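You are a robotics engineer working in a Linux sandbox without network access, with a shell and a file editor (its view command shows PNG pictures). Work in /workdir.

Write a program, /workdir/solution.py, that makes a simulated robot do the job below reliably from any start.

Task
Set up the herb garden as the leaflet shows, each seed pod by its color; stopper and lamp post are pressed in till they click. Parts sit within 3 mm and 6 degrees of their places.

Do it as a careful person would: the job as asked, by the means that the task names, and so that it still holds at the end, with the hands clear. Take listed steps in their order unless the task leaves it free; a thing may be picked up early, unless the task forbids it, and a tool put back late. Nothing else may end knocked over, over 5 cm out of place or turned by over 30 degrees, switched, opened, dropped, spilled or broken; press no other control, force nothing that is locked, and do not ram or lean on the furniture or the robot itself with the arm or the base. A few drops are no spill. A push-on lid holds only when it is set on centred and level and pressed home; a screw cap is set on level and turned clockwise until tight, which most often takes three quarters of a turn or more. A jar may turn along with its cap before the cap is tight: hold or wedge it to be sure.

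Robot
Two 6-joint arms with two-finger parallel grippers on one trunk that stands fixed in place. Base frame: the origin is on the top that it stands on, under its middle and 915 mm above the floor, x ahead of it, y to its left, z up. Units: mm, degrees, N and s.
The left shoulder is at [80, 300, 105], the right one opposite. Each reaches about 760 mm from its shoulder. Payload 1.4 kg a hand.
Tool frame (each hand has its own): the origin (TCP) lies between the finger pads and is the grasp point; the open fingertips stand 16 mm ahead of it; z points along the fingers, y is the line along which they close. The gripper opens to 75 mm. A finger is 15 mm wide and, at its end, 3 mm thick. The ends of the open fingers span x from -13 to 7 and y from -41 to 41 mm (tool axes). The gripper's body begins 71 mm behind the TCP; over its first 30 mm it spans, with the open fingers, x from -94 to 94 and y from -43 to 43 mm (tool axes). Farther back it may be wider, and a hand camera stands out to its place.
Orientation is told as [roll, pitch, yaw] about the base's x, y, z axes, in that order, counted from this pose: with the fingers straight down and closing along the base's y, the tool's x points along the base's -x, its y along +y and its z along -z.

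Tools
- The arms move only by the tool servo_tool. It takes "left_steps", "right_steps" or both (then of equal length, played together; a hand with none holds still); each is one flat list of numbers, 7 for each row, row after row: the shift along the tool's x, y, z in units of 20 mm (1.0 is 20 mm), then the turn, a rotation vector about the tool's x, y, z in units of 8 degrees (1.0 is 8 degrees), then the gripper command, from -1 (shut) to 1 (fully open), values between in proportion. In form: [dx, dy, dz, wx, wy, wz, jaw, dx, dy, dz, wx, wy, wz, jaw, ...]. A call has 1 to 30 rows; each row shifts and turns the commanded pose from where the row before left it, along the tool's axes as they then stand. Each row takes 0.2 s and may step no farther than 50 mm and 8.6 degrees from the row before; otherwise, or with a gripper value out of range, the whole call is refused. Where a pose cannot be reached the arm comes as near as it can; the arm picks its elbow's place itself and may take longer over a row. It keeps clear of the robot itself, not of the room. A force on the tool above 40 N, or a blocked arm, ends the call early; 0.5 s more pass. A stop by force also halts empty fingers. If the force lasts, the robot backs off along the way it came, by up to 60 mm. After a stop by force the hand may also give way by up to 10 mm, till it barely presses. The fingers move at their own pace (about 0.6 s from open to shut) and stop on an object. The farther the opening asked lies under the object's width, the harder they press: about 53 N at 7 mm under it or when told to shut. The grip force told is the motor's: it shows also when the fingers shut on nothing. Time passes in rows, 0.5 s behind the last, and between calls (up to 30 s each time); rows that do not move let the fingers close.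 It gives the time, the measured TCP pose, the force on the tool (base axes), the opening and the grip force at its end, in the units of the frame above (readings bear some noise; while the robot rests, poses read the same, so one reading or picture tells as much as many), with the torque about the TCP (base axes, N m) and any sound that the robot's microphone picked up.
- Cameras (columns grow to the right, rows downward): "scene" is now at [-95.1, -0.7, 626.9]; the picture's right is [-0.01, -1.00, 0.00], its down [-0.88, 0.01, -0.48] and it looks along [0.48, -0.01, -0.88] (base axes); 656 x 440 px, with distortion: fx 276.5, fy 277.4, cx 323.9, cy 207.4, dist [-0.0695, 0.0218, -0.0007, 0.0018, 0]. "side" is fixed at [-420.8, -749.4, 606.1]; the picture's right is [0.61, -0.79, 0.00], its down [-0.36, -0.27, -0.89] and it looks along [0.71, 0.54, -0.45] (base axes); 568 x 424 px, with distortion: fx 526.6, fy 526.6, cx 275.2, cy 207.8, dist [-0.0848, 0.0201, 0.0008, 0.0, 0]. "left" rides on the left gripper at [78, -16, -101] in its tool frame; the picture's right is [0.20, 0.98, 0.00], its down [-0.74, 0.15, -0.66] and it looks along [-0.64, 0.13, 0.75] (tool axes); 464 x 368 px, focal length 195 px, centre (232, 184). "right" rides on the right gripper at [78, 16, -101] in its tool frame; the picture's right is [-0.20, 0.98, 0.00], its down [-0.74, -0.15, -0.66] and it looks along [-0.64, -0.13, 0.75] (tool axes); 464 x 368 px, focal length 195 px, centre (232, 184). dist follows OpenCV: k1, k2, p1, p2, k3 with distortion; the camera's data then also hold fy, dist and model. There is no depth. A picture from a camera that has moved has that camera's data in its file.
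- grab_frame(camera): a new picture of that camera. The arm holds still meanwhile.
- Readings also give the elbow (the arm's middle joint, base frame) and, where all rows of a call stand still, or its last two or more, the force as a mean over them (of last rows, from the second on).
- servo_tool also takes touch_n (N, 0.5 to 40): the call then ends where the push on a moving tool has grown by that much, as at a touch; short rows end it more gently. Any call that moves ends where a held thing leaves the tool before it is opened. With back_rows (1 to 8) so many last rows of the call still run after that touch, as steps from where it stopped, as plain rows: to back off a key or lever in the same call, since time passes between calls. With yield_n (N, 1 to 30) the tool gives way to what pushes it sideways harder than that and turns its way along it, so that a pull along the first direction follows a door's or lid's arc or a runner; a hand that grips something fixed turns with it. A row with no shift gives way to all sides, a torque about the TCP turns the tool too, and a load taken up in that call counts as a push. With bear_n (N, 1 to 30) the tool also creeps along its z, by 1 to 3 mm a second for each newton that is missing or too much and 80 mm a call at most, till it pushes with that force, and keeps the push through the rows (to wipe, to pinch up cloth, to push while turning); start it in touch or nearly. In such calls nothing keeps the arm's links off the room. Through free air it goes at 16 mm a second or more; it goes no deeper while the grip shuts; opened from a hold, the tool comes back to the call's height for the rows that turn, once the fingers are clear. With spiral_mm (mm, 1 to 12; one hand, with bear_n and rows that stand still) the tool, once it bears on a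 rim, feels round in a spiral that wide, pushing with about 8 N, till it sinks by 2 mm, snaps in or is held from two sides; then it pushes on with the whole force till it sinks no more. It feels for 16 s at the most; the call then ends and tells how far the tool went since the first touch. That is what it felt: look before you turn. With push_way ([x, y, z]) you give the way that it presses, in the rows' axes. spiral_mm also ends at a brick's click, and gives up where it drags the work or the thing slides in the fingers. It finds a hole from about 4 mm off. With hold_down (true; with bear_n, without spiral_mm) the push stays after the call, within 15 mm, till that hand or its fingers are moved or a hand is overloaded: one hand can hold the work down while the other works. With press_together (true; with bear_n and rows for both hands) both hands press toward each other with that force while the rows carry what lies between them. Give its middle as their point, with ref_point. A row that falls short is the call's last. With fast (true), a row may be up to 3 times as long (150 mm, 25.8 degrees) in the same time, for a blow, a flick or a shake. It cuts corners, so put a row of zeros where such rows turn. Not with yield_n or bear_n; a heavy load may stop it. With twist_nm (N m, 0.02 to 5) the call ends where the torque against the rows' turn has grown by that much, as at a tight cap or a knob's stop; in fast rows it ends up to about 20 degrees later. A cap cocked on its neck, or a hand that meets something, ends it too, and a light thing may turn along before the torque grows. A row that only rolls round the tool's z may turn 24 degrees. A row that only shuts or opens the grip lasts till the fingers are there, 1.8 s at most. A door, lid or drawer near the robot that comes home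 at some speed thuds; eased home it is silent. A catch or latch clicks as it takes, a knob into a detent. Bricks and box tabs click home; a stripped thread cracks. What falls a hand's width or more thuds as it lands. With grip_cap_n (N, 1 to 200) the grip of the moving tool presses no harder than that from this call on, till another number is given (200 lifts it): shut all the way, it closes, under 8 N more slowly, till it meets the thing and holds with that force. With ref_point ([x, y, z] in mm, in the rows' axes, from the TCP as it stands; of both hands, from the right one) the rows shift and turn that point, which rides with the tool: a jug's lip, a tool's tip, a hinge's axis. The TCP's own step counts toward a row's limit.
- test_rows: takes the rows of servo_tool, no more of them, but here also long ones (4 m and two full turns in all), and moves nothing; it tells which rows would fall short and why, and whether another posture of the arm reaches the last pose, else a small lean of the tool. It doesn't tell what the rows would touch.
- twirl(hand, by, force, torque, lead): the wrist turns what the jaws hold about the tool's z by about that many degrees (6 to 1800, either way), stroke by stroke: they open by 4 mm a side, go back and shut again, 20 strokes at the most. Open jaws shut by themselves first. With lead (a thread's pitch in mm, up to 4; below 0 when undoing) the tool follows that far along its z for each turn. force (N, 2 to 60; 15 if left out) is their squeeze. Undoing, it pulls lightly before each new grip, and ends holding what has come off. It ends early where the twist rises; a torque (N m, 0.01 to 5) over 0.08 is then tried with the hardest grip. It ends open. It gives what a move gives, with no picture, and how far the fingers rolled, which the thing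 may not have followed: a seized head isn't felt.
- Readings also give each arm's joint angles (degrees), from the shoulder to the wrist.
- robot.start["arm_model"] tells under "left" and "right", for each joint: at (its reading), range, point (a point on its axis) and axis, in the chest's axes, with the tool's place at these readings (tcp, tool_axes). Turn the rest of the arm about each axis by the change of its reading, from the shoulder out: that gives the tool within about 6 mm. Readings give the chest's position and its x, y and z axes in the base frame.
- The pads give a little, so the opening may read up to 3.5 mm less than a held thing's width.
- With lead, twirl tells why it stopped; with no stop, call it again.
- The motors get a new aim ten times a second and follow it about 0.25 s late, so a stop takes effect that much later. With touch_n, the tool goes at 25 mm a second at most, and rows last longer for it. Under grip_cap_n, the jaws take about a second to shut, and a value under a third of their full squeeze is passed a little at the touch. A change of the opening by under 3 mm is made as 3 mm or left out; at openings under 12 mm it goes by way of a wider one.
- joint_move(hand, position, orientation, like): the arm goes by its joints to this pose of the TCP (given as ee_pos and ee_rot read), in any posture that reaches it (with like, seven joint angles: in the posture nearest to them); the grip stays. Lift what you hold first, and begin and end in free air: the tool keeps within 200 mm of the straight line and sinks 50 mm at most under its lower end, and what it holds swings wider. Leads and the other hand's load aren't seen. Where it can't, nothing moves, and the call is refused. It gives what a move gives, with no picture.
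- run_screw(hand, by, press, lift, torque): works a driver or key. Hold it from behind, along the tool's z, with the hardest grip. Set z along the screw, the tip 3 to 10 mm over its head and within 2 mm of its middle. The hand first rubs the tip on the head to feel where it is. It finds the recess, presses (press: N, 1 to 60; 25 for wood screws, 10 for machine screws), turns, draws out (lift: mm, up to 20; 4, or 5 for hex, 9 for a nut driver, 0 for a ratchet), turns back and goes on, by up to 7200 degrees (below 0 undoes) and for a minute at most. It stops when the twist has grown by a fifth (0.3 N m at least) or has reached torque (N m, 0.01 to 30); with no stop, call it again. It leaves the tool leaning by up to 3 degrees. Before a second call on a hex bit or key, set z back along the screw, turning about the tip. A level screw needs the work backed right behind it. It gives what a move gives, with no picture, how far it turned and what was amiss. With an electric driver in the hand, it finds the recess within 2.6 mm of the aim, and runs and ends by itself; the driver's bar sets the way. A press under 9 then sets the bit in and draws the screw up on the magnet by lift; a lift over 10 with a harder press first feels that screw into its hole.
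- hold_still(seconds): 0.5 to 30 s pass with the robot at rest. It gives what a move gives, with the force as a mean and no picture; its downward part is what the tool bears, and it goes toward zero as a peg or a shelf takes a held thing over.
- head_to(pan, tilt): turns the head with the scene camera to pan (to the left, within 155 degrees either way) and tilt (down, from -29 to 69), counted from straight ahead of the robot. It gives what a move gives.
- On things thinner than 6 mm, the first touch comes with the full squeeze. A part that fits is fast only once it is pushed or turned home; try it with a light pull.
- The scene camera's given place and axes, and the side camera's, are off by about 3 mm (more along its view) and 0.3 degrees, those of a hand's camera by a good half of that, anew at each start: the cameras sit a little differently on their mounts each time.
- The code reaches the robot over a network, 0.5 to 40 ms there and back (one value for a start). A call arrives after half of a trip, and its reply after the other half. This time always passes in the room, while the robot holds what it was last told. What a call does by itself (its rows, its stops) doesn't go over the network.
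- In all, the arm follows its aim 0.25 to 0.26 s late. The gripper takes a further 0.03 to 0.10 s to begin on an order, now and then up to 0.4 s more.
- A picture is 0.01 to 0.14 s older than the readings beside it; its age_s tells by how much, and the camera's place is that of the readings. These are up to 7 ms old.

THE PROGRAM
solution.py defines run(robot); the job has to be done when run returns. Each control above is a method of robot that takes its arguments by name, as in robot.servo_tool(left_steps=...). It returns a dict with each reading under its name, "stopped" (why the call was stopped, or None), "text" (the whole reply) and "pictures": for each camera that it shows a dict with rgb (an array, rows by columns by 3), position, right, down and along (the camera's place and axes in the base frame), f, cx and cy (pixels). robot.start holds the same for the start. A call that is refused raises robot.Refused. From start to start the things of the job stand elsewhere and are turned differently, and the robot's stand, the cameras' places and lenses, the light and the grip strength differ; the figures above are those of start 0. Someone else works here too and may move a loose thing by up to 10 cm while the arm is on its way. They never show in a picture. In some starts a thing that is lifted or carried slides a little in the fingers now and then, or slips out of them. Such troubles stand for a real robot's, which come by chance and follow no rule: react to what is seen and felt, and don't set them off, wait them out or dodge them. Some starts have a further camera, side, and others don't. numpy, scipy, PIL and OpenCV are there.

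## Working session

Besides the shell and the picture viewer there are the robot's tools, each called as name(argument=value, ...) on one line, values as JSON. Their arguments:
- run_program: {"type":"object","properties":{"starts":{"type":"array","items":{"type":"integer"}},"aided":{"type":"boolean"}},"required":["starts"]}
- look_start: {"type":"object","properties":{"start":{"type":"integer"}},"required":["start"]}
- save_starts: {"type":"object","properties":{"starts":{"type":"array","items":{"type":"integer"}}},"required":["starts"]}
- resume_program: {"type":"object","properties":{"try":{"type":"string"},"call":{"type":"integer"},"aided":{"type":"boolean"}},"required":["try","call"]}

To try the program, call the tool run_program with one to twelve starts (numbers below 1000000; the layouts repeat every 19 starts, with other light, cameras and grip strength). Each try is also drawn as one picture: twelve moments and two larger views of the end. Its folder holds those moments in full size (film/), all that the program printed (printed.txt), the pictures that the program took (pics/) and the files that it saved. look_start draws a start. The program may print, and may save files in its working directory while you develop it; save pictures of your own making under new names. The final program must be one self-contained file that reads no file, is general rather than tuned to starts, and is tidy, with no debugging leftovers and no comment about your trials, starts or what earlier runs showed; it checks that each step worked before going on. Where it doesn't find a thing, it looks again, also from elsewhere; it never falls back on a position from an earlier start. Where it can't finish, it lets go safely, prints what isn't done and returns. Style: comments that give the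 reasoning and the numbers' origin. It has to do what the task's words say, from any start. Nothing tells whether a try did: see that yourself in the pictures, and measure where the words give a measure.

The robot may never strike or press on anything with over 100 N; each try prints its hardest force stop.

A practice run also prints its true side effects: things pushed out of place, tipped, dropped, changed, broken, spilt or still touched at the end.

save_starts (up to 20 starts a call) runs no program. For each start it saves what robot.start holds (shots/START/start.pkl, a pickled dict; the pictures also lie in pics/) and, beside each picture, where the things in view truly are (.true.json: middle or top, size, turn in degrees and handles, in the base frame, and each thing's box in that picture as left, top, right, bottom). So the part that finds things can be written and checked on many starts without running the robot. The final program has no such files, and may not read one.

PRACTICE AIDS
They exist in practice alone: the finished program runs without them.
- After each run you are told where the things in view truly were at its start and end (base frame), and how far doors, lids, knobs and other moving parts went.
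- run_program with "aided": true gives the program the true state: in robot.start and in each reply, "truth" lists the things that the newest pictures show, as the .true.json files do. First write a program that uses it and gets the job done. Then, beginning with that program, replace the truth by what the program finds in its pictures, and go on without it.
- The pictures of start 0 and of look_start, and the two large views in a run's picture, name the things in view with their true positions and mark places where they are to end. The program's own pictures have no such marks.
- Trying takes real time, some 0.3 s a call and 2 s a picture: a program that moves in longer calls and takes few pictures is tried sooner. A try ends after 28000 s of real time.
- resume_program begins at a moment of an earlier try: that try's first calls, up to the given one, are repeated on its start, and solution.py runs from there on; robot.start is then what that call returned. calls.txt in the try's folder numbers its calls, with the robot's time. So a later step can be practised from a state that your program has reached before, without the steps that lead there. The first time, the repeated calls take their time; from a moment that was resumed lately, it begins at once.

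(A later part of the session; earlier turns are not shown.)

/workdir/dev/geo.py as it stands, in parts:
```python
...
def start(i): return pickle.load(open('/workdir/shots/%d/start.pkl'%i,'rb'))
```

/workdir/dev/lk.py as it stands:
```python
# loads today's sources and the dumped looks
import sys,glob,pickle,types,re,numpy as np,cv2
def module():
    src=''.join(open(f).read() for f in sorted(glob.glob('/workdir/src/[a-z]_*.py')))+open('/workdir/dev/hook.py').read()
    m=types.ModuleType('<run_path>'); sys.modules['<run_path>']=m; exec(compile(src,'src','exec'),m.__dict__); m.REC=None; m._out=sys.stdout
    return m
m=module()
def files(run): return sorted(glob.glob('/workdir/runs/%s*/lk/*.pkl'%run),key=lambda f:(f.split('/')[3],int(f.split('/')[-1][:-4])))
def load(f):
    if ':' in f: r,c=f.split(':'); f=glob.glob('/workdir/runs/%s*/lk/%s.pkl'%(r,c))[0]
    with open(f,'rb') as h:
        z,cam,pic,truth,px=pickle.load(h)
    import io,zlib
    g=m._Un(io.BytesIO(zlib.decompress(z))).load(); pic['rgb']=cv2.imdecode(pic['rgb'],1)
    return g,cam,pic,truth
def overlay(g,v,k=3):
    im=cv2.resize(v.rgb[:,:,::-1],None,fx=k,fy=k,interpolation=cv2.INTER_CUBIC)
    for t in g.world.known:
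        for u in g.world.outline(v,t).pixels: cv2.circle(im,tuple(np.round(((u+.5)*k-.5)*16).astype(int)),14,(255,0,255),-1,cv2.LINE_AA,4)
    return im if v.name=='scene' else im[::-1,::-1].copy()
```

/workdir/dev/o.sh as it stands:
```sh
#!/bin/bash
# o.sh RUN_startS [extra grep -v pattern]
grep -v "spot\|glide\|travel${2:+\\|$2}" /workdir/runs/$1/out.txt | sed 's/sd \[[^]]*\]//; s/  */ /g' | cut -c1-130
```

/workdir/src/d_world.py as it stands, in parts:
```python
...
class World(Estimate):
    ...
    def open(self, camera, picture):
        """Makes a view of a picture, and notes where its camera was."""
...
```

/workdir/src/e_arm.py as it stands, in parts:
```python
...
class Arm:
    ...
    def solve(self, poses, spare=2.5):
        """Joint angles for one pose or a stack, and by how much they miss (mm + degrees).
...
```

```bash
cd /workdir && cat > dev/t34.py <<'E'
import sys,glob,pickle,numpy as np
np.set_printoptions(precision=1,suppress=True,linewidth=200)
R,LOG=pickle.load(open('/workdir/runs/031_start3/R.pkl','rb'))
bad=[i for i,l in enumerate(LOG) if abs(l[1]-l[2]).max()>3]
print(bad)
for i in range(bad[0]-3,bad[0]+14): s,c,m,j,f,n=LOG[i]; print(i,s,n,c,c-m,f)
E
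python dev/t34.py; grep -n -B3 -A3 -m1 "stopped\|force on" runs/031_start3/calls.txt | cut -c1-200; grep "stopped in" runs/031_start3/out.txt | cut -c1-150; ls runs/031_start3/film; python - <<'E'
import pickle
s=pickle.load(open('/workdir/shots/3/start.pkl','rb'));print(s['arm_model']['right']['range'])
E
```

```text
[169, 170, 183, 199, 200, 201, 202, 203, 204, 205, 230, 231, 232, 233, 247, 259, 260, 261]
166 right 17 [-57.7 -18.6  83.9  73.4  92.7   1.4] [ 0.3 -0.7  0.6 -0.3  0.6  0.4] [-0.  -2.7  4.2]
167 right 21 [ 19.8 -16.3  82.3  75.   88.5  -0.8] [ 0.3  0.2 -0.4  0.1 -0.3 -0.4] [-1.6 -1.4 -5.5]
168 right 8 [ 29.1 -12.1  83.9  83.9 104.3  26.1] [0.1 0.7 0.5 1.  0.4 0.5] [ 0.4 -1.3  1.9]
169 right 17 [53.5 51.4 23.8 86.4 86.8 -5.7] [ 0.4  1.6 -1.9 12.1 -0.4 -0.2] [-4.3 -6.1 -5.2]
170 right 17 [53.7 48.4 31.5 82.6 88.2 -4.5] [ 0.3 -1.6  0.   4.4  0.5  0.5] [5.3 6.4 0.8]
171 right 10 [52.6 46.1 38.1 76.6 86.9 -5.7] [-0.2 -2.1  1.  -0.9 -0.3 -0. ] [6.  8.6 3.2]
172 right 17 [ 27.4 -13.2  83.1  83.7 103.8  25.4] [-0.  -1.1  1.2 -0.9  0.6  0.8] [1.9 2.4 3.7]
173 right 15 [49.8 34.4 53.7 73.3 91.5  8.6] [ 0.4  1.1 -0.9 -0.8 -0.5 -0.3] [-4.2 -5.2 -3. ]
174 right 6 [49.3 29.8 63.  68.3 92.1  8.5] [ 0.  -1.8  1.  -0.9 -0.1 -0.5] [5.4 6.7 3. ]
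175 right 2 [49.3 29.6 63.6 67.5 92.1  8.5] [-0.  -1.6  0.7 -0.7 -0.1 -0.4] [5.7 6.4 3. ]
176 right 4 [49.3 29.1 65.9 65.5 92.1  8.5] [ 0.  -1.8  1.2 -1.3 -0.1 -0.4] [5.4 6.1 3. ]
177 right 15 [ 24.8  -9.6  80.4  82.1 102.6  23. ] [ 0.  -0.8  0.6  0.7  0.6  0.8] [2.3 1.8 3. ]
178 right 15 [52.5 30.5 59.7 70.5 89.7  3. ] [ 0.3  1.1 -0.6 -0.9 -0.5 -0.3] [-4.2 -5.8 -3.1]
179 right 6 [51.8 27.  66.8 66.4 90.3  3.6] [-0.1 -1.5  0.9 -1.   0.   0.3] [4.3 6.3 2.8]
180 right 2 [52.1 26.6 68.  65.6 90.3  3.6] [ 0.1 -1.5  0.7 -0.8  0.   0.2] [5.1 6.5 2.9]
181 right 5 [52.1 26.3 70.1 63.7 90.3  3.7] [ 0.1 -1.7  0.9 -1.1  0.   0.2] [5.  6.5 2.4]
182 right 15 [ 24.   -8.   78.9  81.3 102.2  22.3] [-0.2 -1.   1.1  0.4  0.7  0.8] [2.4 2.  3.6]
      text: stops so far: 1, the hardest at 40 N | stopped in row 7 (right hand): the force on the tool passed its limit at 40 N (the readings are fro
      text: stops so far: 2, the hardest at 40 N | stopped in row 4 (right hand): the force on the tool passed its limit at 40 N (the readings are fro
      text: stops so far: 3, the hardest at 40 N | stopped in row 30 (right hand): the force on the tool passed its limit at 40 N (the readings are fr
      text: stops so far: 4, the hardest at 40 N | stopped in row 5 (right hand): the force on the tool passed its limit at 40 N (the readings are fro
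      text: stops so far: 5, the hardest at 40 N | stopped in row 11 (right hand): the force on the tool passed its limit at 40 N (the readings are fr
00_0s.png
01_45s.png
02_75s.png
03_116s.png
04_167s.png
05_234s.png
06_292s.png
07_404s.png
08_561s.png
09_729s.png
10_809s.png
11_914s.png
[[-148.0, 173.0], [-88.0, 118.0], [0.0, 0.0], [2.0, 175.0], [-88.0, 88.0], [2.0, 178.0], [-118.0, 118.0]]
```

```bash
cd /workdir && cat > dev/t34.py <<'E'
import sys,glob,pickle,numpy as np
np.set_printoptions(precision=1,suppress=True,linewidth=200)
R,LOG=pickle.load(open('/workdir/runs/031_start3/R.pkl','rb'))
for i in [183,184,*range(198,207),*range(229,235),247,248,259,260,261,262]: s,c,m,j,f,n=LOG[i]; print(i,s,n,c,c-m,f)
for f in sorted(glob.glob('/workdir/runs/031*/R.pkl')):
    R,LOG=pickle.load(open(f,'rb'))
    print(f,[(l[0][0],l[1][2].round(),l[1][3].round(),(l[1]-l[2])[3].round(1)) for l in LOG if l[1][2]<42].__repr__().replace('np.float64','')[:900])
E
python dev/t34.py; sed -n '195,215p' runs/031_start3/calls.txt | cut -c1-160
```

```text
183 right 18 [58.7 50.6 25.5 86.1 91.   7.2] [ 0.4  0.8 -1.5  9.9 -0.4 -0.6] [-4.4 -7.5 -6.6]
184 right 14 [59.1 45.1 36.7 80.5 92.4  8.1] [ 0.4 -2.   0.8  0.2  0.6  0.2] [5.8 8.1 3. ]
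198 right 17 [ 27.5 -13.4  83.1  83.2 103.8  25.5] [ 0.3 -1.   1.1  0.4  0.7  1. ] [2.  1.7 3.5]
199 right 18 [56.4 53.7 20.4 84.  87.8 -2.9] [ 0.3  1.6 -4.6  9.6 -0.5 -0.5] [-2.9 -4.7 -4.6]
200 right 13 [56.9 53.1 22.2 86.4 88.6 -0.9] [ 0.9 -3.2 -3.2 14.   0.2  0.9] [-5.  -9.  -3.4]
201 right 35 [57.2 52.9 22.  86.4 88.6 -1.8] [ 0.4 -3.6 -3.9 13.9  0.5 -0. ] [ -6.3 -10.7   0.1]
202 right 35 [56.4 52.6 20.4 86.8 89.3 -2.6] [-0.2  1.6 -4.9 13.   0.4 -0.3] [-6.1 -9.2 -9.4]
203 right 31 [56.4 55.1 23.8 86.  87.9 -1. ] [-0.3 -0.1 -3.3 13.1 -0.7  0.3] [-0.6 -0.9  0.6]
204 right 30 [56.1 51.7 22.1 86.4 87.8 -2.6] [-0.5  1.8 -3.4 11.9 -0.4 -0.5] [-4.1 -5.1 -5.6]
205 right 34 [55.9 52.6 28.6 83.7 89.1 -1.8] [-0.2  1.1 -0.5  6.7  0.7  0.2] [-4.9 -6.8 -4.6]
206 right 18 [ 23.3  -7.3  77.1  83.4 101.9  22.1] [-0.2 -0.5  0.1 -0.3  0.5  0.4] [3.2 1.9 4.5]
229 right 16 [ 27.8 -14.3  81.9  84.5 104.   25.7] [-0.5 -0.8 -0.3  0.7  0.7  0.3] [ 1.   1.4 -0.1]
230 right 17 [53.3 52.2 22.7 86.8 90.8  6.4] [ 0.1  1.7 -3.9 11.3 -0.5 -0.6] [-3.4 -5.3 -5.1]
231 right 14 [52.9 48.4 31.1 83.7 91.5  7. ] [-0.2 -1.6  0.9  5.9 -0.1 -0.1] [ 1.9  2.9 -1. ]
232 right 12 [52.8 47.8 32.5 82.9 91.5  6.9] [-0.2 -1.3  0.3  4.4  0.  -0.1] [3.  4.8 0.2]
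233 right 6 [52.8 47.2 34.  82.1 91.5  6.9] [-0.2 -1.3  0.5  3.7  0.  -0.1] [-1.  -1.6 -3.4]
234 right 5 [52.8 46.6 35.6 81.3 91.5  6.9] [-0.2 -2.1  0.9  2.2  0.1 -0.1] [3.5 4.6 0.5]
247 right 18 [60.3 49.4 27.5 85.2 86.7 -5.9] [ 0.2  0.   0.2  8.3 -0.6 -0.5] [-3.8 -7.  -6.2]
248 right 14 [58.9 43.6 40.2 79.6 87.2 -5.6] [-0.3 -1.9  0.6 -0.3 -0.1 -0.3] [5.3 9.1 3.5]
259 right 17 [53.4 54.2 19.8 86.1 91.3  7.9] [ 0.1  1.7 -5.2 12.  -0.5 -0.5] [-2.5 -4.1 -3.5]
260 right 11 [53.8 53.4 21.4 83.2 92.5  9.1] [ 0.6 -2.2 -3.2 10.6  0.6  0.7] [-6.  -8.8 -4.2]
261 right 28 [53.7 55.1 20.3 86.1 92.5  9. ] [ 0.5 -1.3 -6.7 13.   0.8  0.7] [4.4 6.6 3.8]
262 right 20 [ 26.5 -12.7  82.8  82.7 103.3  24.5] [-0.2 -0.9  0.8  0.5  0.8  0.6] [1.9 2.  3.6]
/workdir/runs/031_start20/R.pkl [('r', (40.0), (79.0), (-0.0)), ('r', (37.0), (80.0), (-0.2)), ('r', (25.0), (86.0), (0.5)), ('r', (36.0), (79.0), (-0.0)), ('r', (38.0), (78.0), (-0.2)), ('r', (38.0), (78.0), (-0.6)), ('r', (39.0), (77.0), (-0.7)), ('r', (42.0), (75.0), (-0.3)), ('r', (24.0), (86.0), (0.2)), ('r', (34.0), (80.0), (-0.9)), ('r', (35.0), (79.0), (-1.0)), ('r', (37.0), (78.0), (-1.1)), ('r', (39.0), (77.0), (-0.9)), ('r', (40.0), (75.0), (-0.9)), ('r', (41.0), (78.0), (-0.1)), ('r', (25.0), (86.0), (-1.7)), ('r', (32.0), (81.0), (-1.0)), ('r', (34.0), (80.0), (-1.5)), ('r', (36.0), (78.0), (-0.9)), ('r', (37.0), (77.0), (-1.2)), ('r', (39.0), (76.0), (-1.5)), ('r', (42.0), (77.0), (2.0))]
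/workdir/runs/031_start3/R.pkl [('l', (40.0), (79.0), (0.3)), ('l', (35.0), (82.0), (0.4)), ('r', (24.0), (86.0), (12.1)), ('r', (32.0), (83.0), (4.4)), ('r', (38.0), (77.0), (-0.9)), ('r', (26.0), (86.0), (9.9)), ('r', (37.0), (80.0), (0.2)), ('r', (38.0), (77.0), (-1.2)), ('r', (40.0), (76.0), (-1.4)), ('r', (41.0), (75.0), (-1.2)), ('r', (20.0), (84.0), (9.6)), ('r', (22.0), (86.0), (14.0)), ('r', (22.0), (86.0), (13.9)), ('r', (20.0), (87.0), (13.0)), ('r', (24.0), (86.0), (13.1)), ('r', (22.0), (86.0), (11.9)), ('r', (29.0), (84.0), (6.7)), ('r', (23.0), (87.0), (11.3)), ('r', (31.0), (84.0), (5.9)), ('r', (33.0), (83.0), (4.4)), ('r', (34.0), (82.0), (3.7)), ('r', (36.0), (81.0), (2.2)), ('r', (38.0), (77.0), (-1.8)), ('r', (28.0), (85.0), (8.3)), ('r', (40.0), (80.0), (-0.3)), ('r', (41.0), (76.0), (-1.2)), ('r', (20.0), (86.0), (12.0)), ('r', (21.0), (83.0), (10.6)), ('r', (20.0), (86.0), (13.0)), ('r', (39.0)
/workdir/runs/031_start31/R.pkl [('l', (35.0), (80.0), (0.3)), ('l', (42.0), (77.0), (0.6)), ('r', (33.0), (83.0), (0.9)), ('r', (17.0), (86.0), (1.8)), ('r', (20.0), (84.0), (-2.3)), ('r', (24.0), (80.0), (-0.9)), ('r', (22.0), (82.0), (0.1)), ('r', (21.0), (84.0), (-0.1)), ('r', (21.0), (84.0), (1.1)), ('r', (27.0), (86.0), (1.0)), ('r', (39.0), (78.0), (-0.9)), ('r', (42.0), (76.0), (-1.2)), ('r', (41.0), (78.0), (-0.7)), ('r', (19.0), (86.0), (2.1)), ('r', (19.0), (85.0), (2.4)), ('r', (22.0), (83.0), (0.1)), ('r', (25.0), (79.0), (-0.1)), ('r', (25.0), (80.0), (0.1)), ('r', (24.0), (80.0), (-0.6)), ('r', (22.0), (82.0), (-1.9)), ('r', (26.0), (86.0), (-0.7)), ('r', (36.0), (79.0), (-1.8)), ('r', (33.0), (82.0), (-1.9)), ('r', (37.0), (79.0), (-1.4))]
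/workdir/runs/031_start4/R.pkl [('r', (36.0), (81.0), (0.8)), ('r', (31.0), (84.0), (2.3)), ('r', (39.0), (78.0), (0.1)), ('r', (40.0), (77.0), (0.3)), ('r', (39.0), (77.0), (0.3)), ('r', (41.0), (77.0), (0.5)), ('r', (40.0), (78.0), (0.6)), ('r', (23.0), (86.0), (4.1)), ('r', (29.0), (84.0), (1.7)), ('r', (30.0), (82.0), (0.7)), ('r', (33.0), (81.0), (0.7)), ('r', (34.0), (80.0), (0.7)), ('r', (36.0), (78.0), (0.6)), ('r', (33.0), (82.0), (1.5)), ('r', (38.0), (78.0), (0.6)), ('r', (37.0), (78.0), (0.7)), ('r', (42.0), (77.0), (1.4))]
195 515.1 s servo_tool
196 517.4 s servo_tool
197 519.9 s servo_tool
198 524.3 s servo_tool
199 528.6 s servo_tool
200 530.8 s servo_tool
201 531.9 s servo_tool
202 533.8 s servo_tool
203 538.2 s servo_tool
204 542.7 s servo_tool
205 544.6 s servo_tool
206 545.4 s joint_move
207 551.9 s servo_tool
208 553.3 s servo_tool
209 554.1 s joint_move
210 560.7 s servo_tool
211 562.6 s servo_tool
212 569.2 s servo_tool
213 570.0 s joint_move
214 576.5 s servo_tool
215 577.5 s servo_tool
```

View /workdir/runs/031_start3/film.png

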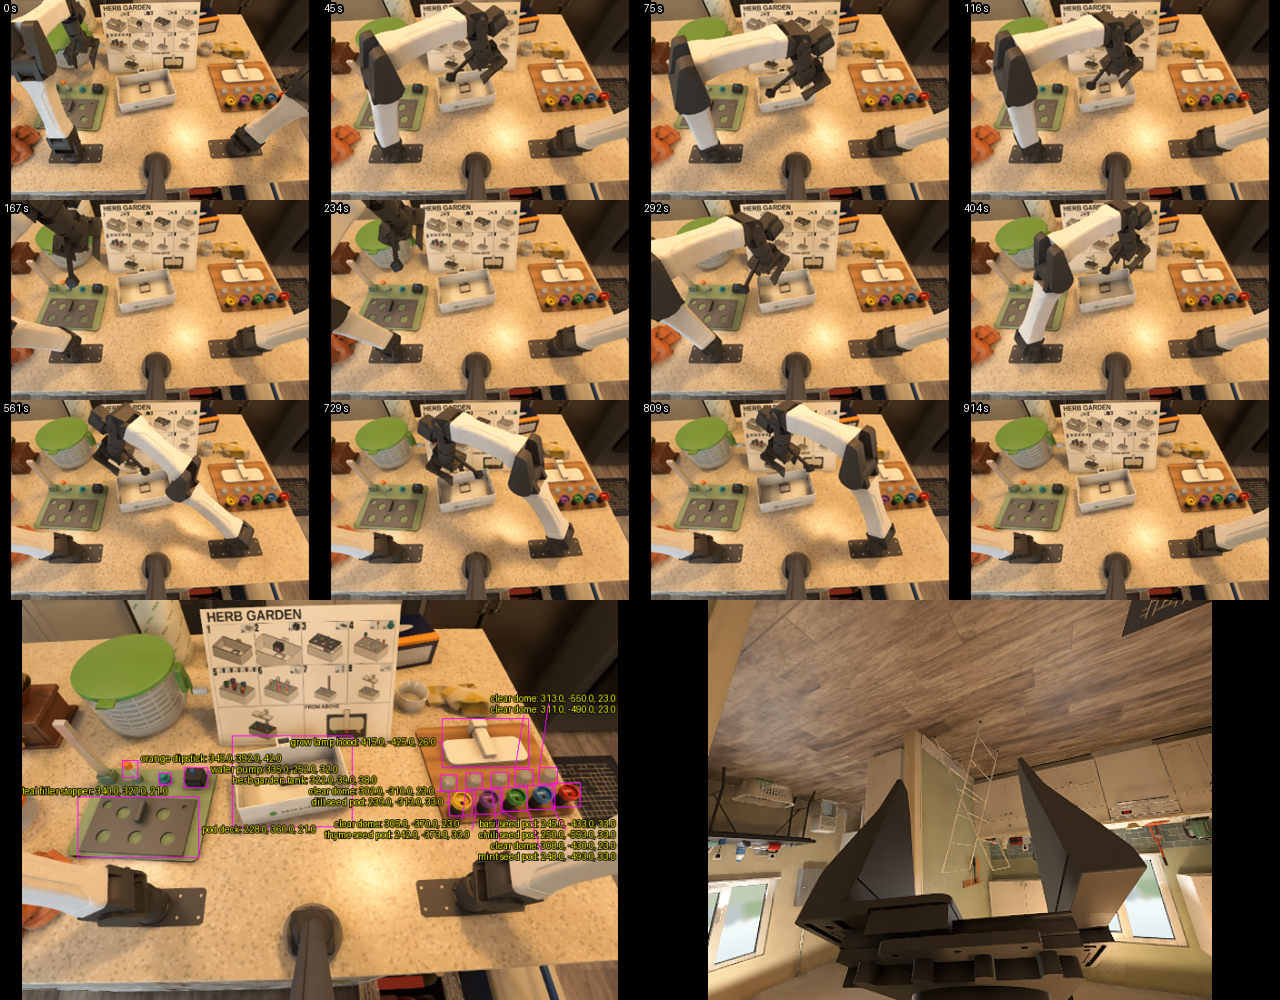

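```bash
cd /workdir && cat > dev/t35.py <<'E'
import sys,glob,re,collections,numpy as np
for run in sys.argv[1:]:
  for f in sorted(glob.glob('/workdir/runs/%s*/out.txt'%run)):
    part=None;L=[];snap=False
    for l in open(f):
        w=l.split()
        if not w: continue
        if w[0]=='==': part=w[1];L=[]
        if w[0]=='hover': L=[]
        if 'snap' in l: snap=True
        if w[0]=='pressed':
            a=re.findall(r'\[([^\]]*)\]',l); o=[float(x) for x in a[0].split()]; F=[float(x) for x in a[1].split()]
            L.append('%.0fN:%.1f'%(F[2],o[2]))
            if snap: print(f.split('/')[3],part,' '.join(L[-5:]),'xy',o[:2]); snap=False
E
python dev/t35.py 030 029 028 027 | sort -k2,2 -s
```

```text
030_start10 post 4N:1.5 6N:0.6 13N:0.0 17N:-1.5 xy [-2.1, 2.6]
030_start11 post 12N:-0.9 15N:-2.4 19N:-5.1 24N:-7.7 29N:-12.1 xy [-4.9, 5.1]
030_start14 post 8N:0.7 12N:-0.7 14N:-2.4 17N:-3.8 22N:-8.8 xy [-9.2, 3.7]
030_start20 post 7N:1.4 12N:0.7 17N:0.2 22N:-4.5 25N:-8.8 xy [1.9, 4.1]
030_start21 post 0N:1.9 6N:1.1 11N:0.2 17N:-1.7 xy [-3.9, 0.8]
030_start24 post 2N:0.6 6N:-0.0 12N:-1.3 17N:-3.7 xy [0.2, 0.2]
030_start28 post 2N:1.6 8N:0.6 13N:-0.8 18N:-2.5 xy [-4.2, 3.3]
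030_start31 post 18N:-1.3 22N:-4.1 27N:-8.9 34N:-9.9 37N:-12.5 xy [-6.2, -0.4]
030_start32 post 3N:0.7 9N:-0.2 14N:-2.1 xy [-1.0, 2.0]
030_start4 post 7N:-1.1 12N:-2.4 17N:-3.5 21N:-8.5 25N:-12.2 xy [-8.1, 5.1]
028_start12 post 4N:0.1 9N:-1.1 15N:-2.5 19N:-4.0 23N:-10.5 xy [-6.4, 4.4]
028_start3 post 7N:0.5 13N:-0.7 15N:-2.1 18N:-4.1 22N:-7.9 xy [-5.6, 5.3]
028_start6 post 1N:2.4 6N:1.4 12N:0.1 17N:-0.6 22N:-4.7 xy [-5.8, 3.2]
028_start7 post 3N:16.5 8N:13.6 16N:11.9 15N:-3.8 xy [-3.9, 2.6]
030_start10 stopper 3N:-0.3 9N:-0.7 14N:-2.2 xy [0.2, -0.5]
030_start11 stopper 3N:-0.8 8N:-1.6 12N:-3.2 xy [-0.6, 1.1]
030_start14 stopper 9N:0.1 13N:-1.2 19N:-2.0 22N:-4.4 27N:-8.4 xy [-5.1, -3.3]
030_start20 stopper 3N:-0.9 8N:-1.4 13N:-1.9 19N:-3.3 xy [-0.0, 2.0]
030_start21 stopper 9N:-1.0 13N:-1.4 18N:-1.9 23N:-2.9 26N:-7.7 xy [-3.5, 0.4]
030_start24 stopper 9N:-0.9 15N:-1.5 20N:-2.0 23N:-4.1 28N:-8.1 xy [-0.9, -3.7]
030_start28 stopper 3N:-0.6 8N:-1.2 14N:-2.2 18N:-3.2 22N:-9.0 xy [-5.9, 0.2]
030_start31 stopper 10N:-1.1 14N:-2.0 17N:-3.7 21N:-7.6 26N:-9.2 xy [-8.5, -4.0]
030_start32 stopper 5N:0.0 8N:-0.5 14N:-1.0 18N:-1.5 xy [-0.8, -0.5]
030_start4 stopper 3N:0.5 8N:-0.9 13N:-1.6 18N:-2.5 21N:-6.1 xy [-5.7, -0.6]
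028_start1 stopper 11N:-0.2 15N:-0.2 20N:-0.5 25N:-2.0 28N:-5.7 xy [-2.4, 2.0]
028_start12 stopper 4N:-1.2 9N:-1.8 14N:-2.6 18N:-4.2 xy [-2.2, 0.6]
028_start13 stopper 7N:0.9 12N:0.4 17N:-0.2 22N:-1.4 24N:-5.1 xy [-3.6, 0.0]
028_start2 stopper 4N:-0.0 10N:-0.4 14N:-0.8 20N:-2.1 xy [-0.4, 1.0]
028_start3 stopper 8N:-1.5 13N:-2.5 18N:-3.1 23N:-5.1 26N:-9.7 xy [-3.9, 1.4]
028_start5 stopper 5N:0.2 10N:-0.6 14N:-1.1 19N:-2.4 xy [-1.1, 0.5]
028_start6 stopper 4N:-0.4 9N:-0.9 14N:-1.5 18N:-2.9 xy [-1.0, -0.7]
028_start7 stopper 4N:-0.2 9N:-0.9 14N:-2.6 xy [-1.0, 0.2]
028_start9 stopper 10N:-0.2 15N:-0.7 20N:-1.6 24N:-5.0 30N:-7.9 xy [-4.1, -0.3]
```

```bash
cd /workdir && dev/o.sh 030_start24 'watch\|look' | awk '/== dome purple/,/== dome blue/' | head -30 | cut -c1-110; echo;  dev/o.sh 030_start24 'watch\|look' | awk '/== dome red/,/== dome yellow/' | head -16 | cut -c1-110; echo; dev/o.sh 030_start20 'watch\|look' | awk '/== blue pod/,/== dome green/' | grep -v "hover\|width\|in hand\|down\|sunk" | head -64 | cut -c1-110
```

```text
== dome purple pod
 plan cost 0.0 lean 18 back 0 turn 0 spin 60
 width 29.3
 in hand [-1.2 0.1 -0.3 0.1 0.3 -0.2]
 hover [ 2.9 1. 35.9 0.2 -0. 0. ] [-4.3 -7.3 -4.3] TRUE [309.0, 76.0] z113 t2 y66
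 seen [-0.8 1.3 12.1 0.2 0.9 -0. ] [4.5 7. 2.7] TRUE [307.0, 73.0] z89 t1 y66
 sunk [ 0.4 -0.2 -0.7 -0. 0.1 0. ] [4.6 6.4 2.2] 
 weigh dome -0.36 -> 0.05
 IN [ 5.2 1.1 3.6 0.1 -0.2 0. ] [4.6 6.4 2.2] TRUE [310.0, 76.0] z79 t28 y65
 down [ 2.5 0.9 5.2 0. -1. 0. ] [2.7 6. 4.3] 
 rocked [ 2.3 0.8 4.4 0.2 -0.9 0. ] [1.2 2.3 4.6] 
 weigh dome 0.03 -> 0.28
 seated [-2.5 0.6 7.4 0.5 23.1 -0.1] [1.2 2.3 4.6] TRUE [309.0, 74.0] z80 t25 y65
 weigh dome -0.03 -> 0.05
 hover [-11. 0.2 30.2 0.5 3.2 -0. ] [-0.5 0.2 2.4] TRUE [306.0, 67.0] z108 t2 y66
 weigh dome -0.15 -> 0.14
 seen [-8.8 -1.5 20.5 -0.5 5.2 0. ] [ 0.7 -0.5 2.4] TRUE [312.0, 72.0] z96 t2 y66
 sunk [ 7.2 -0. 12.1 -0.2 -2.2 -0. ] [-0.1 -0.3 5.5] 
 weigh dome -0.09 -> 0.14
 BLOCKED [10.3 0.7 9.9 1.3 -5.2 0.1] [-0.1 -0.3 5.5] TRUE [316.0, 83.0] z87 t9 y66
 hover [-4.8 1.6 29.6 0.3 0.6 -0. ] [ 0.2 -0.5 2.8] TRUE [310.0, 73.0] z108 t3 y66
 weigh dome 0.09 -> 0.24
 seen [-12.3 0.7 15.7 -0.1 -0.7 -0. ] [0.1 0. 2.6] TRUE [312.0, 75.0] z94 t3 y65
 sunk [ 4.3 0.4 7.1 0.2 -1.5 0. ] [-2.1 -4.2 0.1] 
 weigh dome 0.11 -> 0.41
 BLOCKED [17.6 0.1 8.9 -0.5 -5.2 -0. ] [-2.1 -4.2 0.1] TRUE [319.0, 88.0] z85 t4 y65
 hover [ 0.4 2. 31.2 0.3 1.1 -0. ] [-0.7 0.8 -3.4] TRUE [309.0, 73.0] z108 t1 y66
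 seen [-2.7 -1.6 18.1 0. -0.1 0. ] [2.6 4.6 1.2] TRUE [310.0, 69.0] z95 t0 y65
 sunk [ 4.1 -1.3 11. -0.1 -1.7 -0. ] [ 0.7 -1.9 5.3] 
 weigh dome 0.13 -> 0.32

== dome red pod
 plan cost 0.0 lean 18 back 0 turn -30 spin 90
 width 29.1
 in hand [-0.3 0.1 0.8 -0.1 -0.1 -0.1]
 hover [-0.4 1.5 31.4 0.7 -0.2 0. ] [2.6 3.3 2.4] TRUE [253.0, 26.0] z109 t1 y91
 seen [-1.8 0.3 13.6 0.4 0.4 -0. ] [2.1 2.3 2.1] TRUE [254.0, 25.0] z91 t0 y91
 sunk [-0.8 -0. 6.2 0.1 -0.2 0. ] [2.2 2.7 4. ] 
 BLOCKED [-2.4 0.9 6.1 0.4 -0. 0. ] [2.2 2.7 4. ] TRUE [254.0, 24.0] z84 t0 y91
 hover [-0.3 0.2 32. -0.5 -0.9 -0. ] [-2.3 -5.4 -3. ] TRUE [254.0, 26.0] z110 t0 y91
 seen [-0.7 0.4 15.2 0.6 0.9 -0. ] [-0.5 0. 1.7] TRUE [254.0, 26.0] z93 t1 y91
 sunk [-0.5 0.4 6.1 -0.1 -0.2 -0. ] [2.6 3.8 5.3] 
 BLOCKED [-2.1 1.2 5.6 0.3 0.5 -0. ] [2.6 3.8 5.3] TRUE [253.0, 24.0] z83 t2 y91
 hover [-2.2 0.4 29.3 0.5 1.2 -0. ] [-1.3 -0.6 -3. ] TRUE [254.0, 25.0] z106 t2 y91
 seen [-1.4 0.5 11.7 1. 1.6 -0. ] [2.6 5.2 1.8] TRUE [254.0, 25.0] z89 t2 y91
 sunk [-0.4 0.3 5.8 -0.2 -0.3 -0. ] [2.3 4.3 4.2] 
 BLOCKED [-2.1 0.8 5.9 0.4 0.2 -0. ] [2.3 4.3 4.2] TRUE [254.0, 24.0] z84 t0 y91

== blue pod deck
 plan cost 1.5 lean 18 back 0 turn 0 spin 0
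 seen [-2.6 -2. 39.4 -0.8 0.7 0. ] [4.2 4.6 2.1] TRUE [320.0, -1.0] z77 t1 y5
 BLOCKED [-3.4 -2.6 32.6 0.1 0.9 -0. ] [3.2 4. 6. ] TRUE [319.0, -2.0] z71 t1 y5
 seen [-1.4 -2.9 36.3 -0.8 1. 0. ] [4.8 4.7 2.2] TRUE [321.0, -2.0] z74 t1 y4
 BLOCKED [-2.3 -3.3 32.4 0.3 0.8 -0. ] [4.1 3.8 5. ] TRUE [320.0, -3.0] z71 t0 y4
 seen [-2. -2.2 39.3 -0.5 0.7 0. ] [4.7 4.7 2.4] TRUE [320.0, -2.0] z77 t1 y5
 IN [-1.3 -1.5 25.2 -0.4 0.8 0. ] [4.5 5.1 1.6] TRUE [321.0, -1.0] z63 t2 y5
 seated [ 0.3 -0.8 -0.6 0.1 -0.3 0. ] [0.5 0.5 3.8] TRUE [322.0, 0.0] z37 t2 y5
 released [-0.6 -0.5 0.1 0.3 0.3 -0. ] [-0.3 0.6 -2.8] TRUE [321.0, 0.0] z37 t0 y5 sc0.47
## call 349 t 1742
== green pod deck
 plan cost 1.9 lean 18 back 0 turn 30 spin 0
 seen [-1.3 -5.1 36.4 -1.3 0.8 0. ] [3.9 8.5 3. ] TRUE [256.0, 105.0] z75 t1 y4
 BLOCKED [-2.2 -5.3 32.1 -0.1 0.2 0. ] [4.2 6.4 5.1] TRUE [255.0, 104.0] z71 t1 y4
 seen [-1.2 -2.1 37.9 -0.8 0.4 0. ] [2.4 4.5 2.8] TRUE [255.0, 108.0] z77 t1 y5
 BLOCKED [-2.2 -3.4 32. -0.2 0.2 0. ] [3.2 6.9 5.2] TRUE [255.0, 106.0] z71 t1 y4
 seen [-3.5 0.2 37.8 -0.2 0.9 0. ] [4. 8.3 3. ] TRUE [253.0, 110.0] z76 t1 y4
 BLOCKED [-0.7 -1.2 30.7 -0.4 0.1 0. ] [3. 6.1 3.2] TRUE [256.0, 109.0] z70 t1 y4
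 seen [-0.7 -1. 40.9 -0.3 0.2 0. ] [2.5 3.6 3. ] TRUE [256.0, 109.0] z80 t1 y4
 IN [-1.9 -1.3 23.6 -0.8 0.7 0. ] [4.1 7.7 2.6] TRUE [255.0, 109.0] z62 t1 y4
 seated [-0. -0.2 -1.7 -0.5 0.7 0. ] [3.3 7.6 2.2] TRUE [257.0, 110.0] z37 t1 y4
 released [-0.8 0.3 -0.6 0.5 0.3 -0. ] [-3.7 -7.5 -2.7] TRUE [257.0, 110.0] z37 t0 y4 sc0.38
## call 394 t 1965
== red pod deck
 plan cost 2.2 lean 18 back 0 turn 0 spin 0
 seen [-2.7 -1.5 39.2 -0.2 0.9 0. ] [-0.7 -0.1 1.9] TRUE [260.0, 39.0] z76 t1 y-3
 BLOCKED [-3.9 -3. 33.7 0.3 0.3 -0. ] [2.7 4.4 5.5] TRUE [259.0, 37.0] z71 t1 y-3
 seen [-1.8 -0.1 39.2 0. 0.8 -0. ] [2.8 6.5 2.1] TRUE [261.0, 40.0] z77 t0 y-3
 IN [-1.4 -0.5 25.9 -0.2 0.4 0. ] [3.3 5.4 2. ] TRUE [262.0, 40.0] z63 t1 y-3
 seated [-0.1 0.3 -0.7 -0. -0.2 -0. ] [1.1 2.6 2.6] TRUE [262.0, 41.0] z37 t1 y-3
 released [ 0.1 0.6 -0.5 0. -0.3 0. ] [-1.7 -3.1 -2.6] TRUE [262.0, 41.0] z37 t0 y-3 sc0.47
## call 429 t 2143
== yellow pod deck
 plan cost 0.5 lean 18 back 0 turn 30 spin 0
 seen [-0.6 -1.9 42.8 -0.3 0.1 0. ] [1.5 1.5 2.4] TRUE [268.0, -30.0] z80 t1 y5
 IN [-1.3 0.4 24. 0.3 -0.8 0. ] [1.8 2.4 1.8] TRUE [266.0, -28.0] z61 t1 y5
 seated [-0.3 -0. -0. 0.4 -0.2 0. ] [1.5 3.8 5.6] TRUE [268.0, -29.0] z37 t1 y4
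 released [-0.7 0.4 0.3 0.5 -0.5 0. ] [ 0.5 -0. -3.4] TRUE [268.0, -29.0] z37 t0 y4 sc0.45
## call 453 t 2265
== dome purple pod
 plan cost 0.0 lean 18 back 0 turn 0 spin 45
 seen [-4.4 -0.5 7. -0.1 1.2 0. ] [2. 2.5 2.2] TRUE [313.0, 87.0] z84 t1 y50
 BLOCKED [-4.4 -0.7 6.8 0. -0.5 0. ] [4.2 5.6 6.2] TRUE [313.0, 87.0] z84 t1 y49
 seen [-6.7 -0.4 6.6 -0.3 2.1 0. ] [4.8 6.2 4.4] TRUE [311.0, 86.0] z83 t3 y50
 BLOCKED [-6.6 -0.3 6.9 -0. 0.2 0. ] [3.9 5.7 6.4] TRUE [311.0, 86.0] z84 t1 y50
 seen [-5.2 -0.7 8.3 -0.3 0.7 0. ] [5.8 7.2 2.5] TRUE [312.0, 87.0] z85 t1 y50
 BLOCKED [-5. -0.7 6.2 -0.4 0.9 0. ] [0.9 1.2 6.6] TRUE [312.0, 87.0] z83 t3 y50
 seen [-6.9 -1.4 8.6 -0.2 1.7 0. ] [5.4 6.5 2.2] TRUE [312.0, 85.0] z85 t3 y50
 BLOCKED [-6.2 -1.2 6.7 -0. 0.3 0. ] [4.2 5.1 5.3] TRUE [312.0, 86.0] z83 t2 y50
 seen [-5.1 -0.4 8.5 -0.1 0.8 0. ] [5.1 6.6 2.3] TRUE [312.0, 87.0] z85 t2 y50
 IN [-1. 0.5 -0.6 0.2 -0.4 0. ] [-0.2 -0.2 2.2] TRUE [314.0, 91.0] z76 t10 y51
 seated [-0.7 0.5 -0.6 0.2 -0.8 0. ] [-0.2 -0.2 2.2] TRUE [314.0, 91.0] z76 t10 y51
 released [-1.2 0.5 -0.4 -0.5 -0.3 -0. ] [-4.9 -6.3 -3.6] TRUE [314.0, 90.0] z76 t0 y51 sc0.26
## call 502 t 2555
== dome blue pod
 plan cost 0.0 lean 18 back 0 turn -15 spin 60
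 seen [-2.9 0.3 12.1 0.3 0.7 -0. ] [1.9 1.2 2.1] TRUE [320.0, -2.0] z89 t1 y65
 BLOCKED [-1.6 -0.1 4.9 -0.6 -0.3 -0. ] [3.8 2.9 4.4] TRUE [320.0, -2.0] z80 t9 y65
 weigh dome 0.26 -> 0.34
 seen [-6. 2.1 13.5 1. 1.8 -0. ] [4.6 3.9 2. ] TRUE [319.0, -3.0] z86 t7 y64
 BLOCKED [-0.3 0.1 5.2 -0.8 -2.2 -0. ] [3.2 3.1 2.7] TRUE [322.0, 0.0] z76 t14 y64
 weigh dome -0.03 -> 0.19
 seen [-2.3 0.5 13.6 0.7 1.8 -0. ] [3.2 3.9 1.5] TRUE [320.0, -3.0] z91 t2 y64
```

```bash
cd /workdir && cat > dev/t36.py <<'E'
import sys; sys.path[:0]=['/workdir/dev']
from lk import *
np.set_printoptions(precision=1,suppress=True,linewidth=200)
run,lo,hi,side=sys.argv[1],int(sys.argv[2]),int(sys.argv[3]),sys.argv[4]
for f in files(run):
    n=int(f.split('/')[-1][:-4])
    if not lo<=n<=hi: continue
    g,cam,pic,truth=load(f); a=g.arms[side]
    c=a.solve(a.aim,spare=None)[0]; mo=a.solve(a.read,spare=None)[0]
    print(n,'q',mo,'lead',c-mo,'mid',a.middle,'band',a.band,'F',a.force)
E
python dev/t36.py 030_start20 453 500 right; grep -A28 "## call 453" runs/030_start20/out.txt | cut -c1-120
```

```text
453 q [50.9  9.5 95.9 59.9 90.6 14.7] lead [ 0.2 -1.4 -2.6  1.9 -0.3  0. ] mid [ 0.2 -0.6 -1.4  1.  -0.4  0. ] band [0.6 1.  1.1 0.7 1.1 0.6] F [ 0.5 -0.  -3.4]
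455 q [ -2.7  -9.1 118.5  53.9  87.2  -1.5] lead [-0.1  0.4 -0.4  0.2 -0.9 -0.4] mid [ 0.2 -0.6 -1.4  1.  -0.4  0. ] band [0.6 1.  1.1 0.8 1.1 0.6] F [0.3 0.8 1.9]
457 q [ -2.7  -7.4 125.3  45.6  87.2  -1.5] lead [ 0.2  0.2 -0.   0.2 -0.3  0.2] mid [ 0.2 -0.6 -1.3  1.  -0.4  0. ] band [0.6 1.  1.1 0.8 1.1 0.6] F [ 0.1 -0.   2.4]
461 q [ -2.6  -5.6 130.5  38.7  87.9  -1.4] lead [ 0.2 -0.6 -1.3  1.  -0.3  0. ] mid [ 0.2 -0.7 -1.3  1.  -0.4  0. ] band [0.6 1.  1.1 0.8 1.1 0.6] F [ 1.3 -0.3 -0.4]
463 q [ -2.7  -9.1 123.3  48.6  87.8  -1.5] lead [ 0.3 -0.9 -2.3  1.7 -0.3  0.1] mid [ 0.2 -0.5 -1.3  1.  -0.4  0. ] band [0.6 0.8 1.1 0.7 1.1 0.6] F [-0.2  0.3 -3. ]
465 q [55.8 38.8 48.5 75.7 88.7  4.6] lead [ 0.5  2.  -4.3  2.8  0.4  0.4] mid [ 0.2 -0.3 -1.5  1.2 -0.4  0. ] band [0.5 1.  1.2 0.9 1.1 0.6] F [-4.5 -7.5 -4. ]
467 q [55.6 38.8 55.1 70.7 88.5  4.1] lead [ 0.2  0.6 -2.2  1.2 -0.2 -0.5] mid [ 0.2 -0.3 -1.5  1.3 -0.4  0. ] band [0.5 1.  1.1 0.7 1.1 0.6] F [2.  2.5 2.2]
469 q [55.7 36.7 58.8 67.7 88.9  4.7] lead [ 0.2 -0.1 -0.9  0.1  0.5  0.3] mid [ 0.2 -0.3 -1.5  1.3 -0.4  0. ] band [0.5 1.  1.1 0.7 1.1 0.6] F [4.2 5.6 6.2]
472 q [55.6 38.8 48.9 75.8 87.7  3.9] lead [ 0.3  2.3 -4.8  2.8 -0.5 -0.3] mid [ 0.2 -0.1 -1.5  1.5 -0.4  0.1] band [0.5 1.1 1.2 0.9 1.1 0.6] F [-5.2 -7.  -3.8]
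474 q [56.  38.4 55.8 70.6 88.9  4.6] lead [ 0.5 -0.2 -2.2  1.   0.6  0.4] mid [ 0.2 -0.1 -1.5  1.5 -0.4  0.1] band [0.5 1.1 1.1 0.8 1.1 0.6] F [4.8 6.2 4.4]
476 q [55.8 35.4 61.1 66.2 88.7  4.4] lead [ 0.2  0.3 -1.6  0.4 -1.3 -0.5] mid [ 0.2 -0.1 -1.5  1.5 -0.4  0.1] band [0.5 1.1 1.1 0.8 1.1 0.6] F [3.9 5.7 6.4]
479 q [55.3 38.6 52.1 73.4 88.7  4.4] lead [-0.1 -1.3 -2.2  1.  -0.4  0.1] mid [ 0.2 -0.2 -1.5  1.5 -0.4  0.1] band [0.5 1.1 1.  0.7 1.1 0.6] F [4.8 7.4 2.8]
481 q [56.  36.7 58.3 68.1 89.1  4.4] lead [ 0.5 -1.1 -2.4  1.4  0.5  0.2] mid [ 0.2 -0.1 -1.5  1.5 -0.4  0.1] band [0.5 1.1 0.8 0.6 1.1 0.6] F [5.8 7.2 2.5]
483 q [55.8 36.1 60.2 66.4 88.9  4.4] lead [ 0.1  1.5 -0.5 -0.2 -1.4  0. ] mid [ 0.2 -0.1 -1.5  1.5 -0.4  0.1] band [0.5 1.1 0.8 0.6 1.1 0.6] F [0.9 1.2 6.6]
486 q [55.2 37.2 54.4 71.6 87.6  4. ] lead [ 0.1 -1.  -2.7  1.2 -0.4 -0.4] mid [ 0.2 -0.1 -1.5  1.5 -0.4  0.1] band [0.5 1.  0.7 0.5 1.1 0.6] F [4.8 7.8 2.7]
488 q [55.7 35.4 60.5 66.6 88.6  4.3] lead [ 0.6 -1.3 -2.   0.8  0.8  0.7] mid [ 0.2 -0.1 -1.5  1.4 -0.3  0.1] band [0.5 1.1 0.6 0.6 1.1 0.6] F [5.4 6.5 2.2]
490 q [55.7 33.4 64.6 62.8 88.4  4.3] lead [ 0.7 -0.1 -1.4  0.2 -0.1  0. ] mid [ 0.2 -0.1 -1.5  1.4 -0.3  0.1] band [0.5 1.1 0.6 0.6 1.1 0.6] F [4.2 5.1 5.3]
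493 q [55.5 34.5 57.9 68.5 88.5  4.3] lead [ 0.3  2.  -4.6  3.  -0.3  0. ] mid [ 0.2  0.  -1.5  1.5 -0.3  0.1] band [0.5 1.2 0.7 0.7 1.1 0.6] F [-4.6 -7.  -3.4]
495 q [56.  33.3 64.2 62.9 89.   4.6] lead [ 0.6 -1.1 -2.2  1.2  0.7  0.4] mid [ 0.2  0.1 -1.5  1.5 -0.3  0.1] band [0.5 1.2 0.6 0.6 1.1 0.6] F [5.1 6.6 2.3]
497 q [55.8 32.6 67.9 58.8 88.5  4.3] lead [ 0.2  1.7 -2.2  2.  -1.1 -0.6] mid [ 0.2  0.1 -1.5  1.5 -0.3  0.1] band [0.5 1.2 0.6 0.6 1.1 0.6] F [-0.2 -0.2  2.2]
498 q [55.8 32.3 68.5 58.4 88.6  4.3] lead [ 0.2  2.  -2.8  2.3 -1.2 -0.6] mid [ 0.2  0.1 -1.5  1.5 -0.3  0.1] band [0.5 1.2 0.6 0.6 1.1 0.6] F [-0.2 -0.2  2.2]
## call 453 t 2265
== dome purple pod
   plan cost 0.0 lean 18 back 0 turn 0 spin 45
   travel right [ 315.9 -309.4  100. ] room 18 at 120 [ 0.3  0.3  0.5 -0.3  0.1 -0.1]
   look 455 right  | all 0.66
   glide [-1.5 -0.1 -0.1 -0.  -0.  -0.1] [ 0.1 -0.   2.4]
   look 457 right  | all 0.66
   glide [ 0.5 -1.4  0.7  0.4  0.1 -0.3] [0.2 0.1 2.4]
   width 29.0
   look 461 right  | all 0.65
   in hand [-0.9 -0.1 -0.7 -0.1  0.1  0.1]
   glide [-1.7 -0.  -3.4  0.  -0.8  0. ] [-0.2  0.3 -3. ]
   look 463 right dome 0.61 | all 0.63
   travel right [313.5  84.5 135.3] room 18 at 0 [ 0.6  0.7 -5.5  0.2 -0.7  0.1]
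   look 465 right dome 0.45 | all 0.60
   hover [-3.1  0.2 37.2  0.2 -0.6  0. ] [-4.5 -7.5 -4. ] TRUE [313.0, 88.0] z114 t1 y49
   glide [ 5.6 -0.2  8.   0.1  1.1 -0. ] [2.  2.5 2.2]
   look 467 right dome 0.49 | all 0.60
   seen [-4.4 -0.5  7.  -0.1  1.2  0. ] [2.  2.5 2.2] TRUE [313.0, 87.0] z84 t1 y50
   glide [ 1.7 -0.3 -7.   0.1 -0.2  0.3] [4.2 5.6 6.2]
   sunk [-3.6 -0.4  7.1  0.  -0.2  0. ] [4.2 5.6 6.2] 
   look 469 right dome 0.50 | all 0.59
   BLOCKED [-4.4 -0.7  6.8  0.  -0.5  0. ] [4.2 5.6 6.2] TRUE [313.0, 87.0] z84 t1 y49
   glide [ 4.1 -0.4  2.8  0.1  0.5 -0. ] [-3.5 -5.2 -3.5]
   travel right [314.6  85.  135.1] room 18 at 0 [ 3.8  2.  -4.  -0.9 -0.1 -0.2]
   look 472 right dome 0.46 | all 0.60
   hover [-5.7  2.1 34.7  0.9  0.3 -0. ] [-5.2 -7.  -3.8] TRUE [310.0, 88.0] z111 t1 y50
   glide [ 7.9 -0.3  7.3  0.2  1.6  0.1] [4.8 6.2 4.4]
   look 474 right dome 0.55 | all 0.60
```

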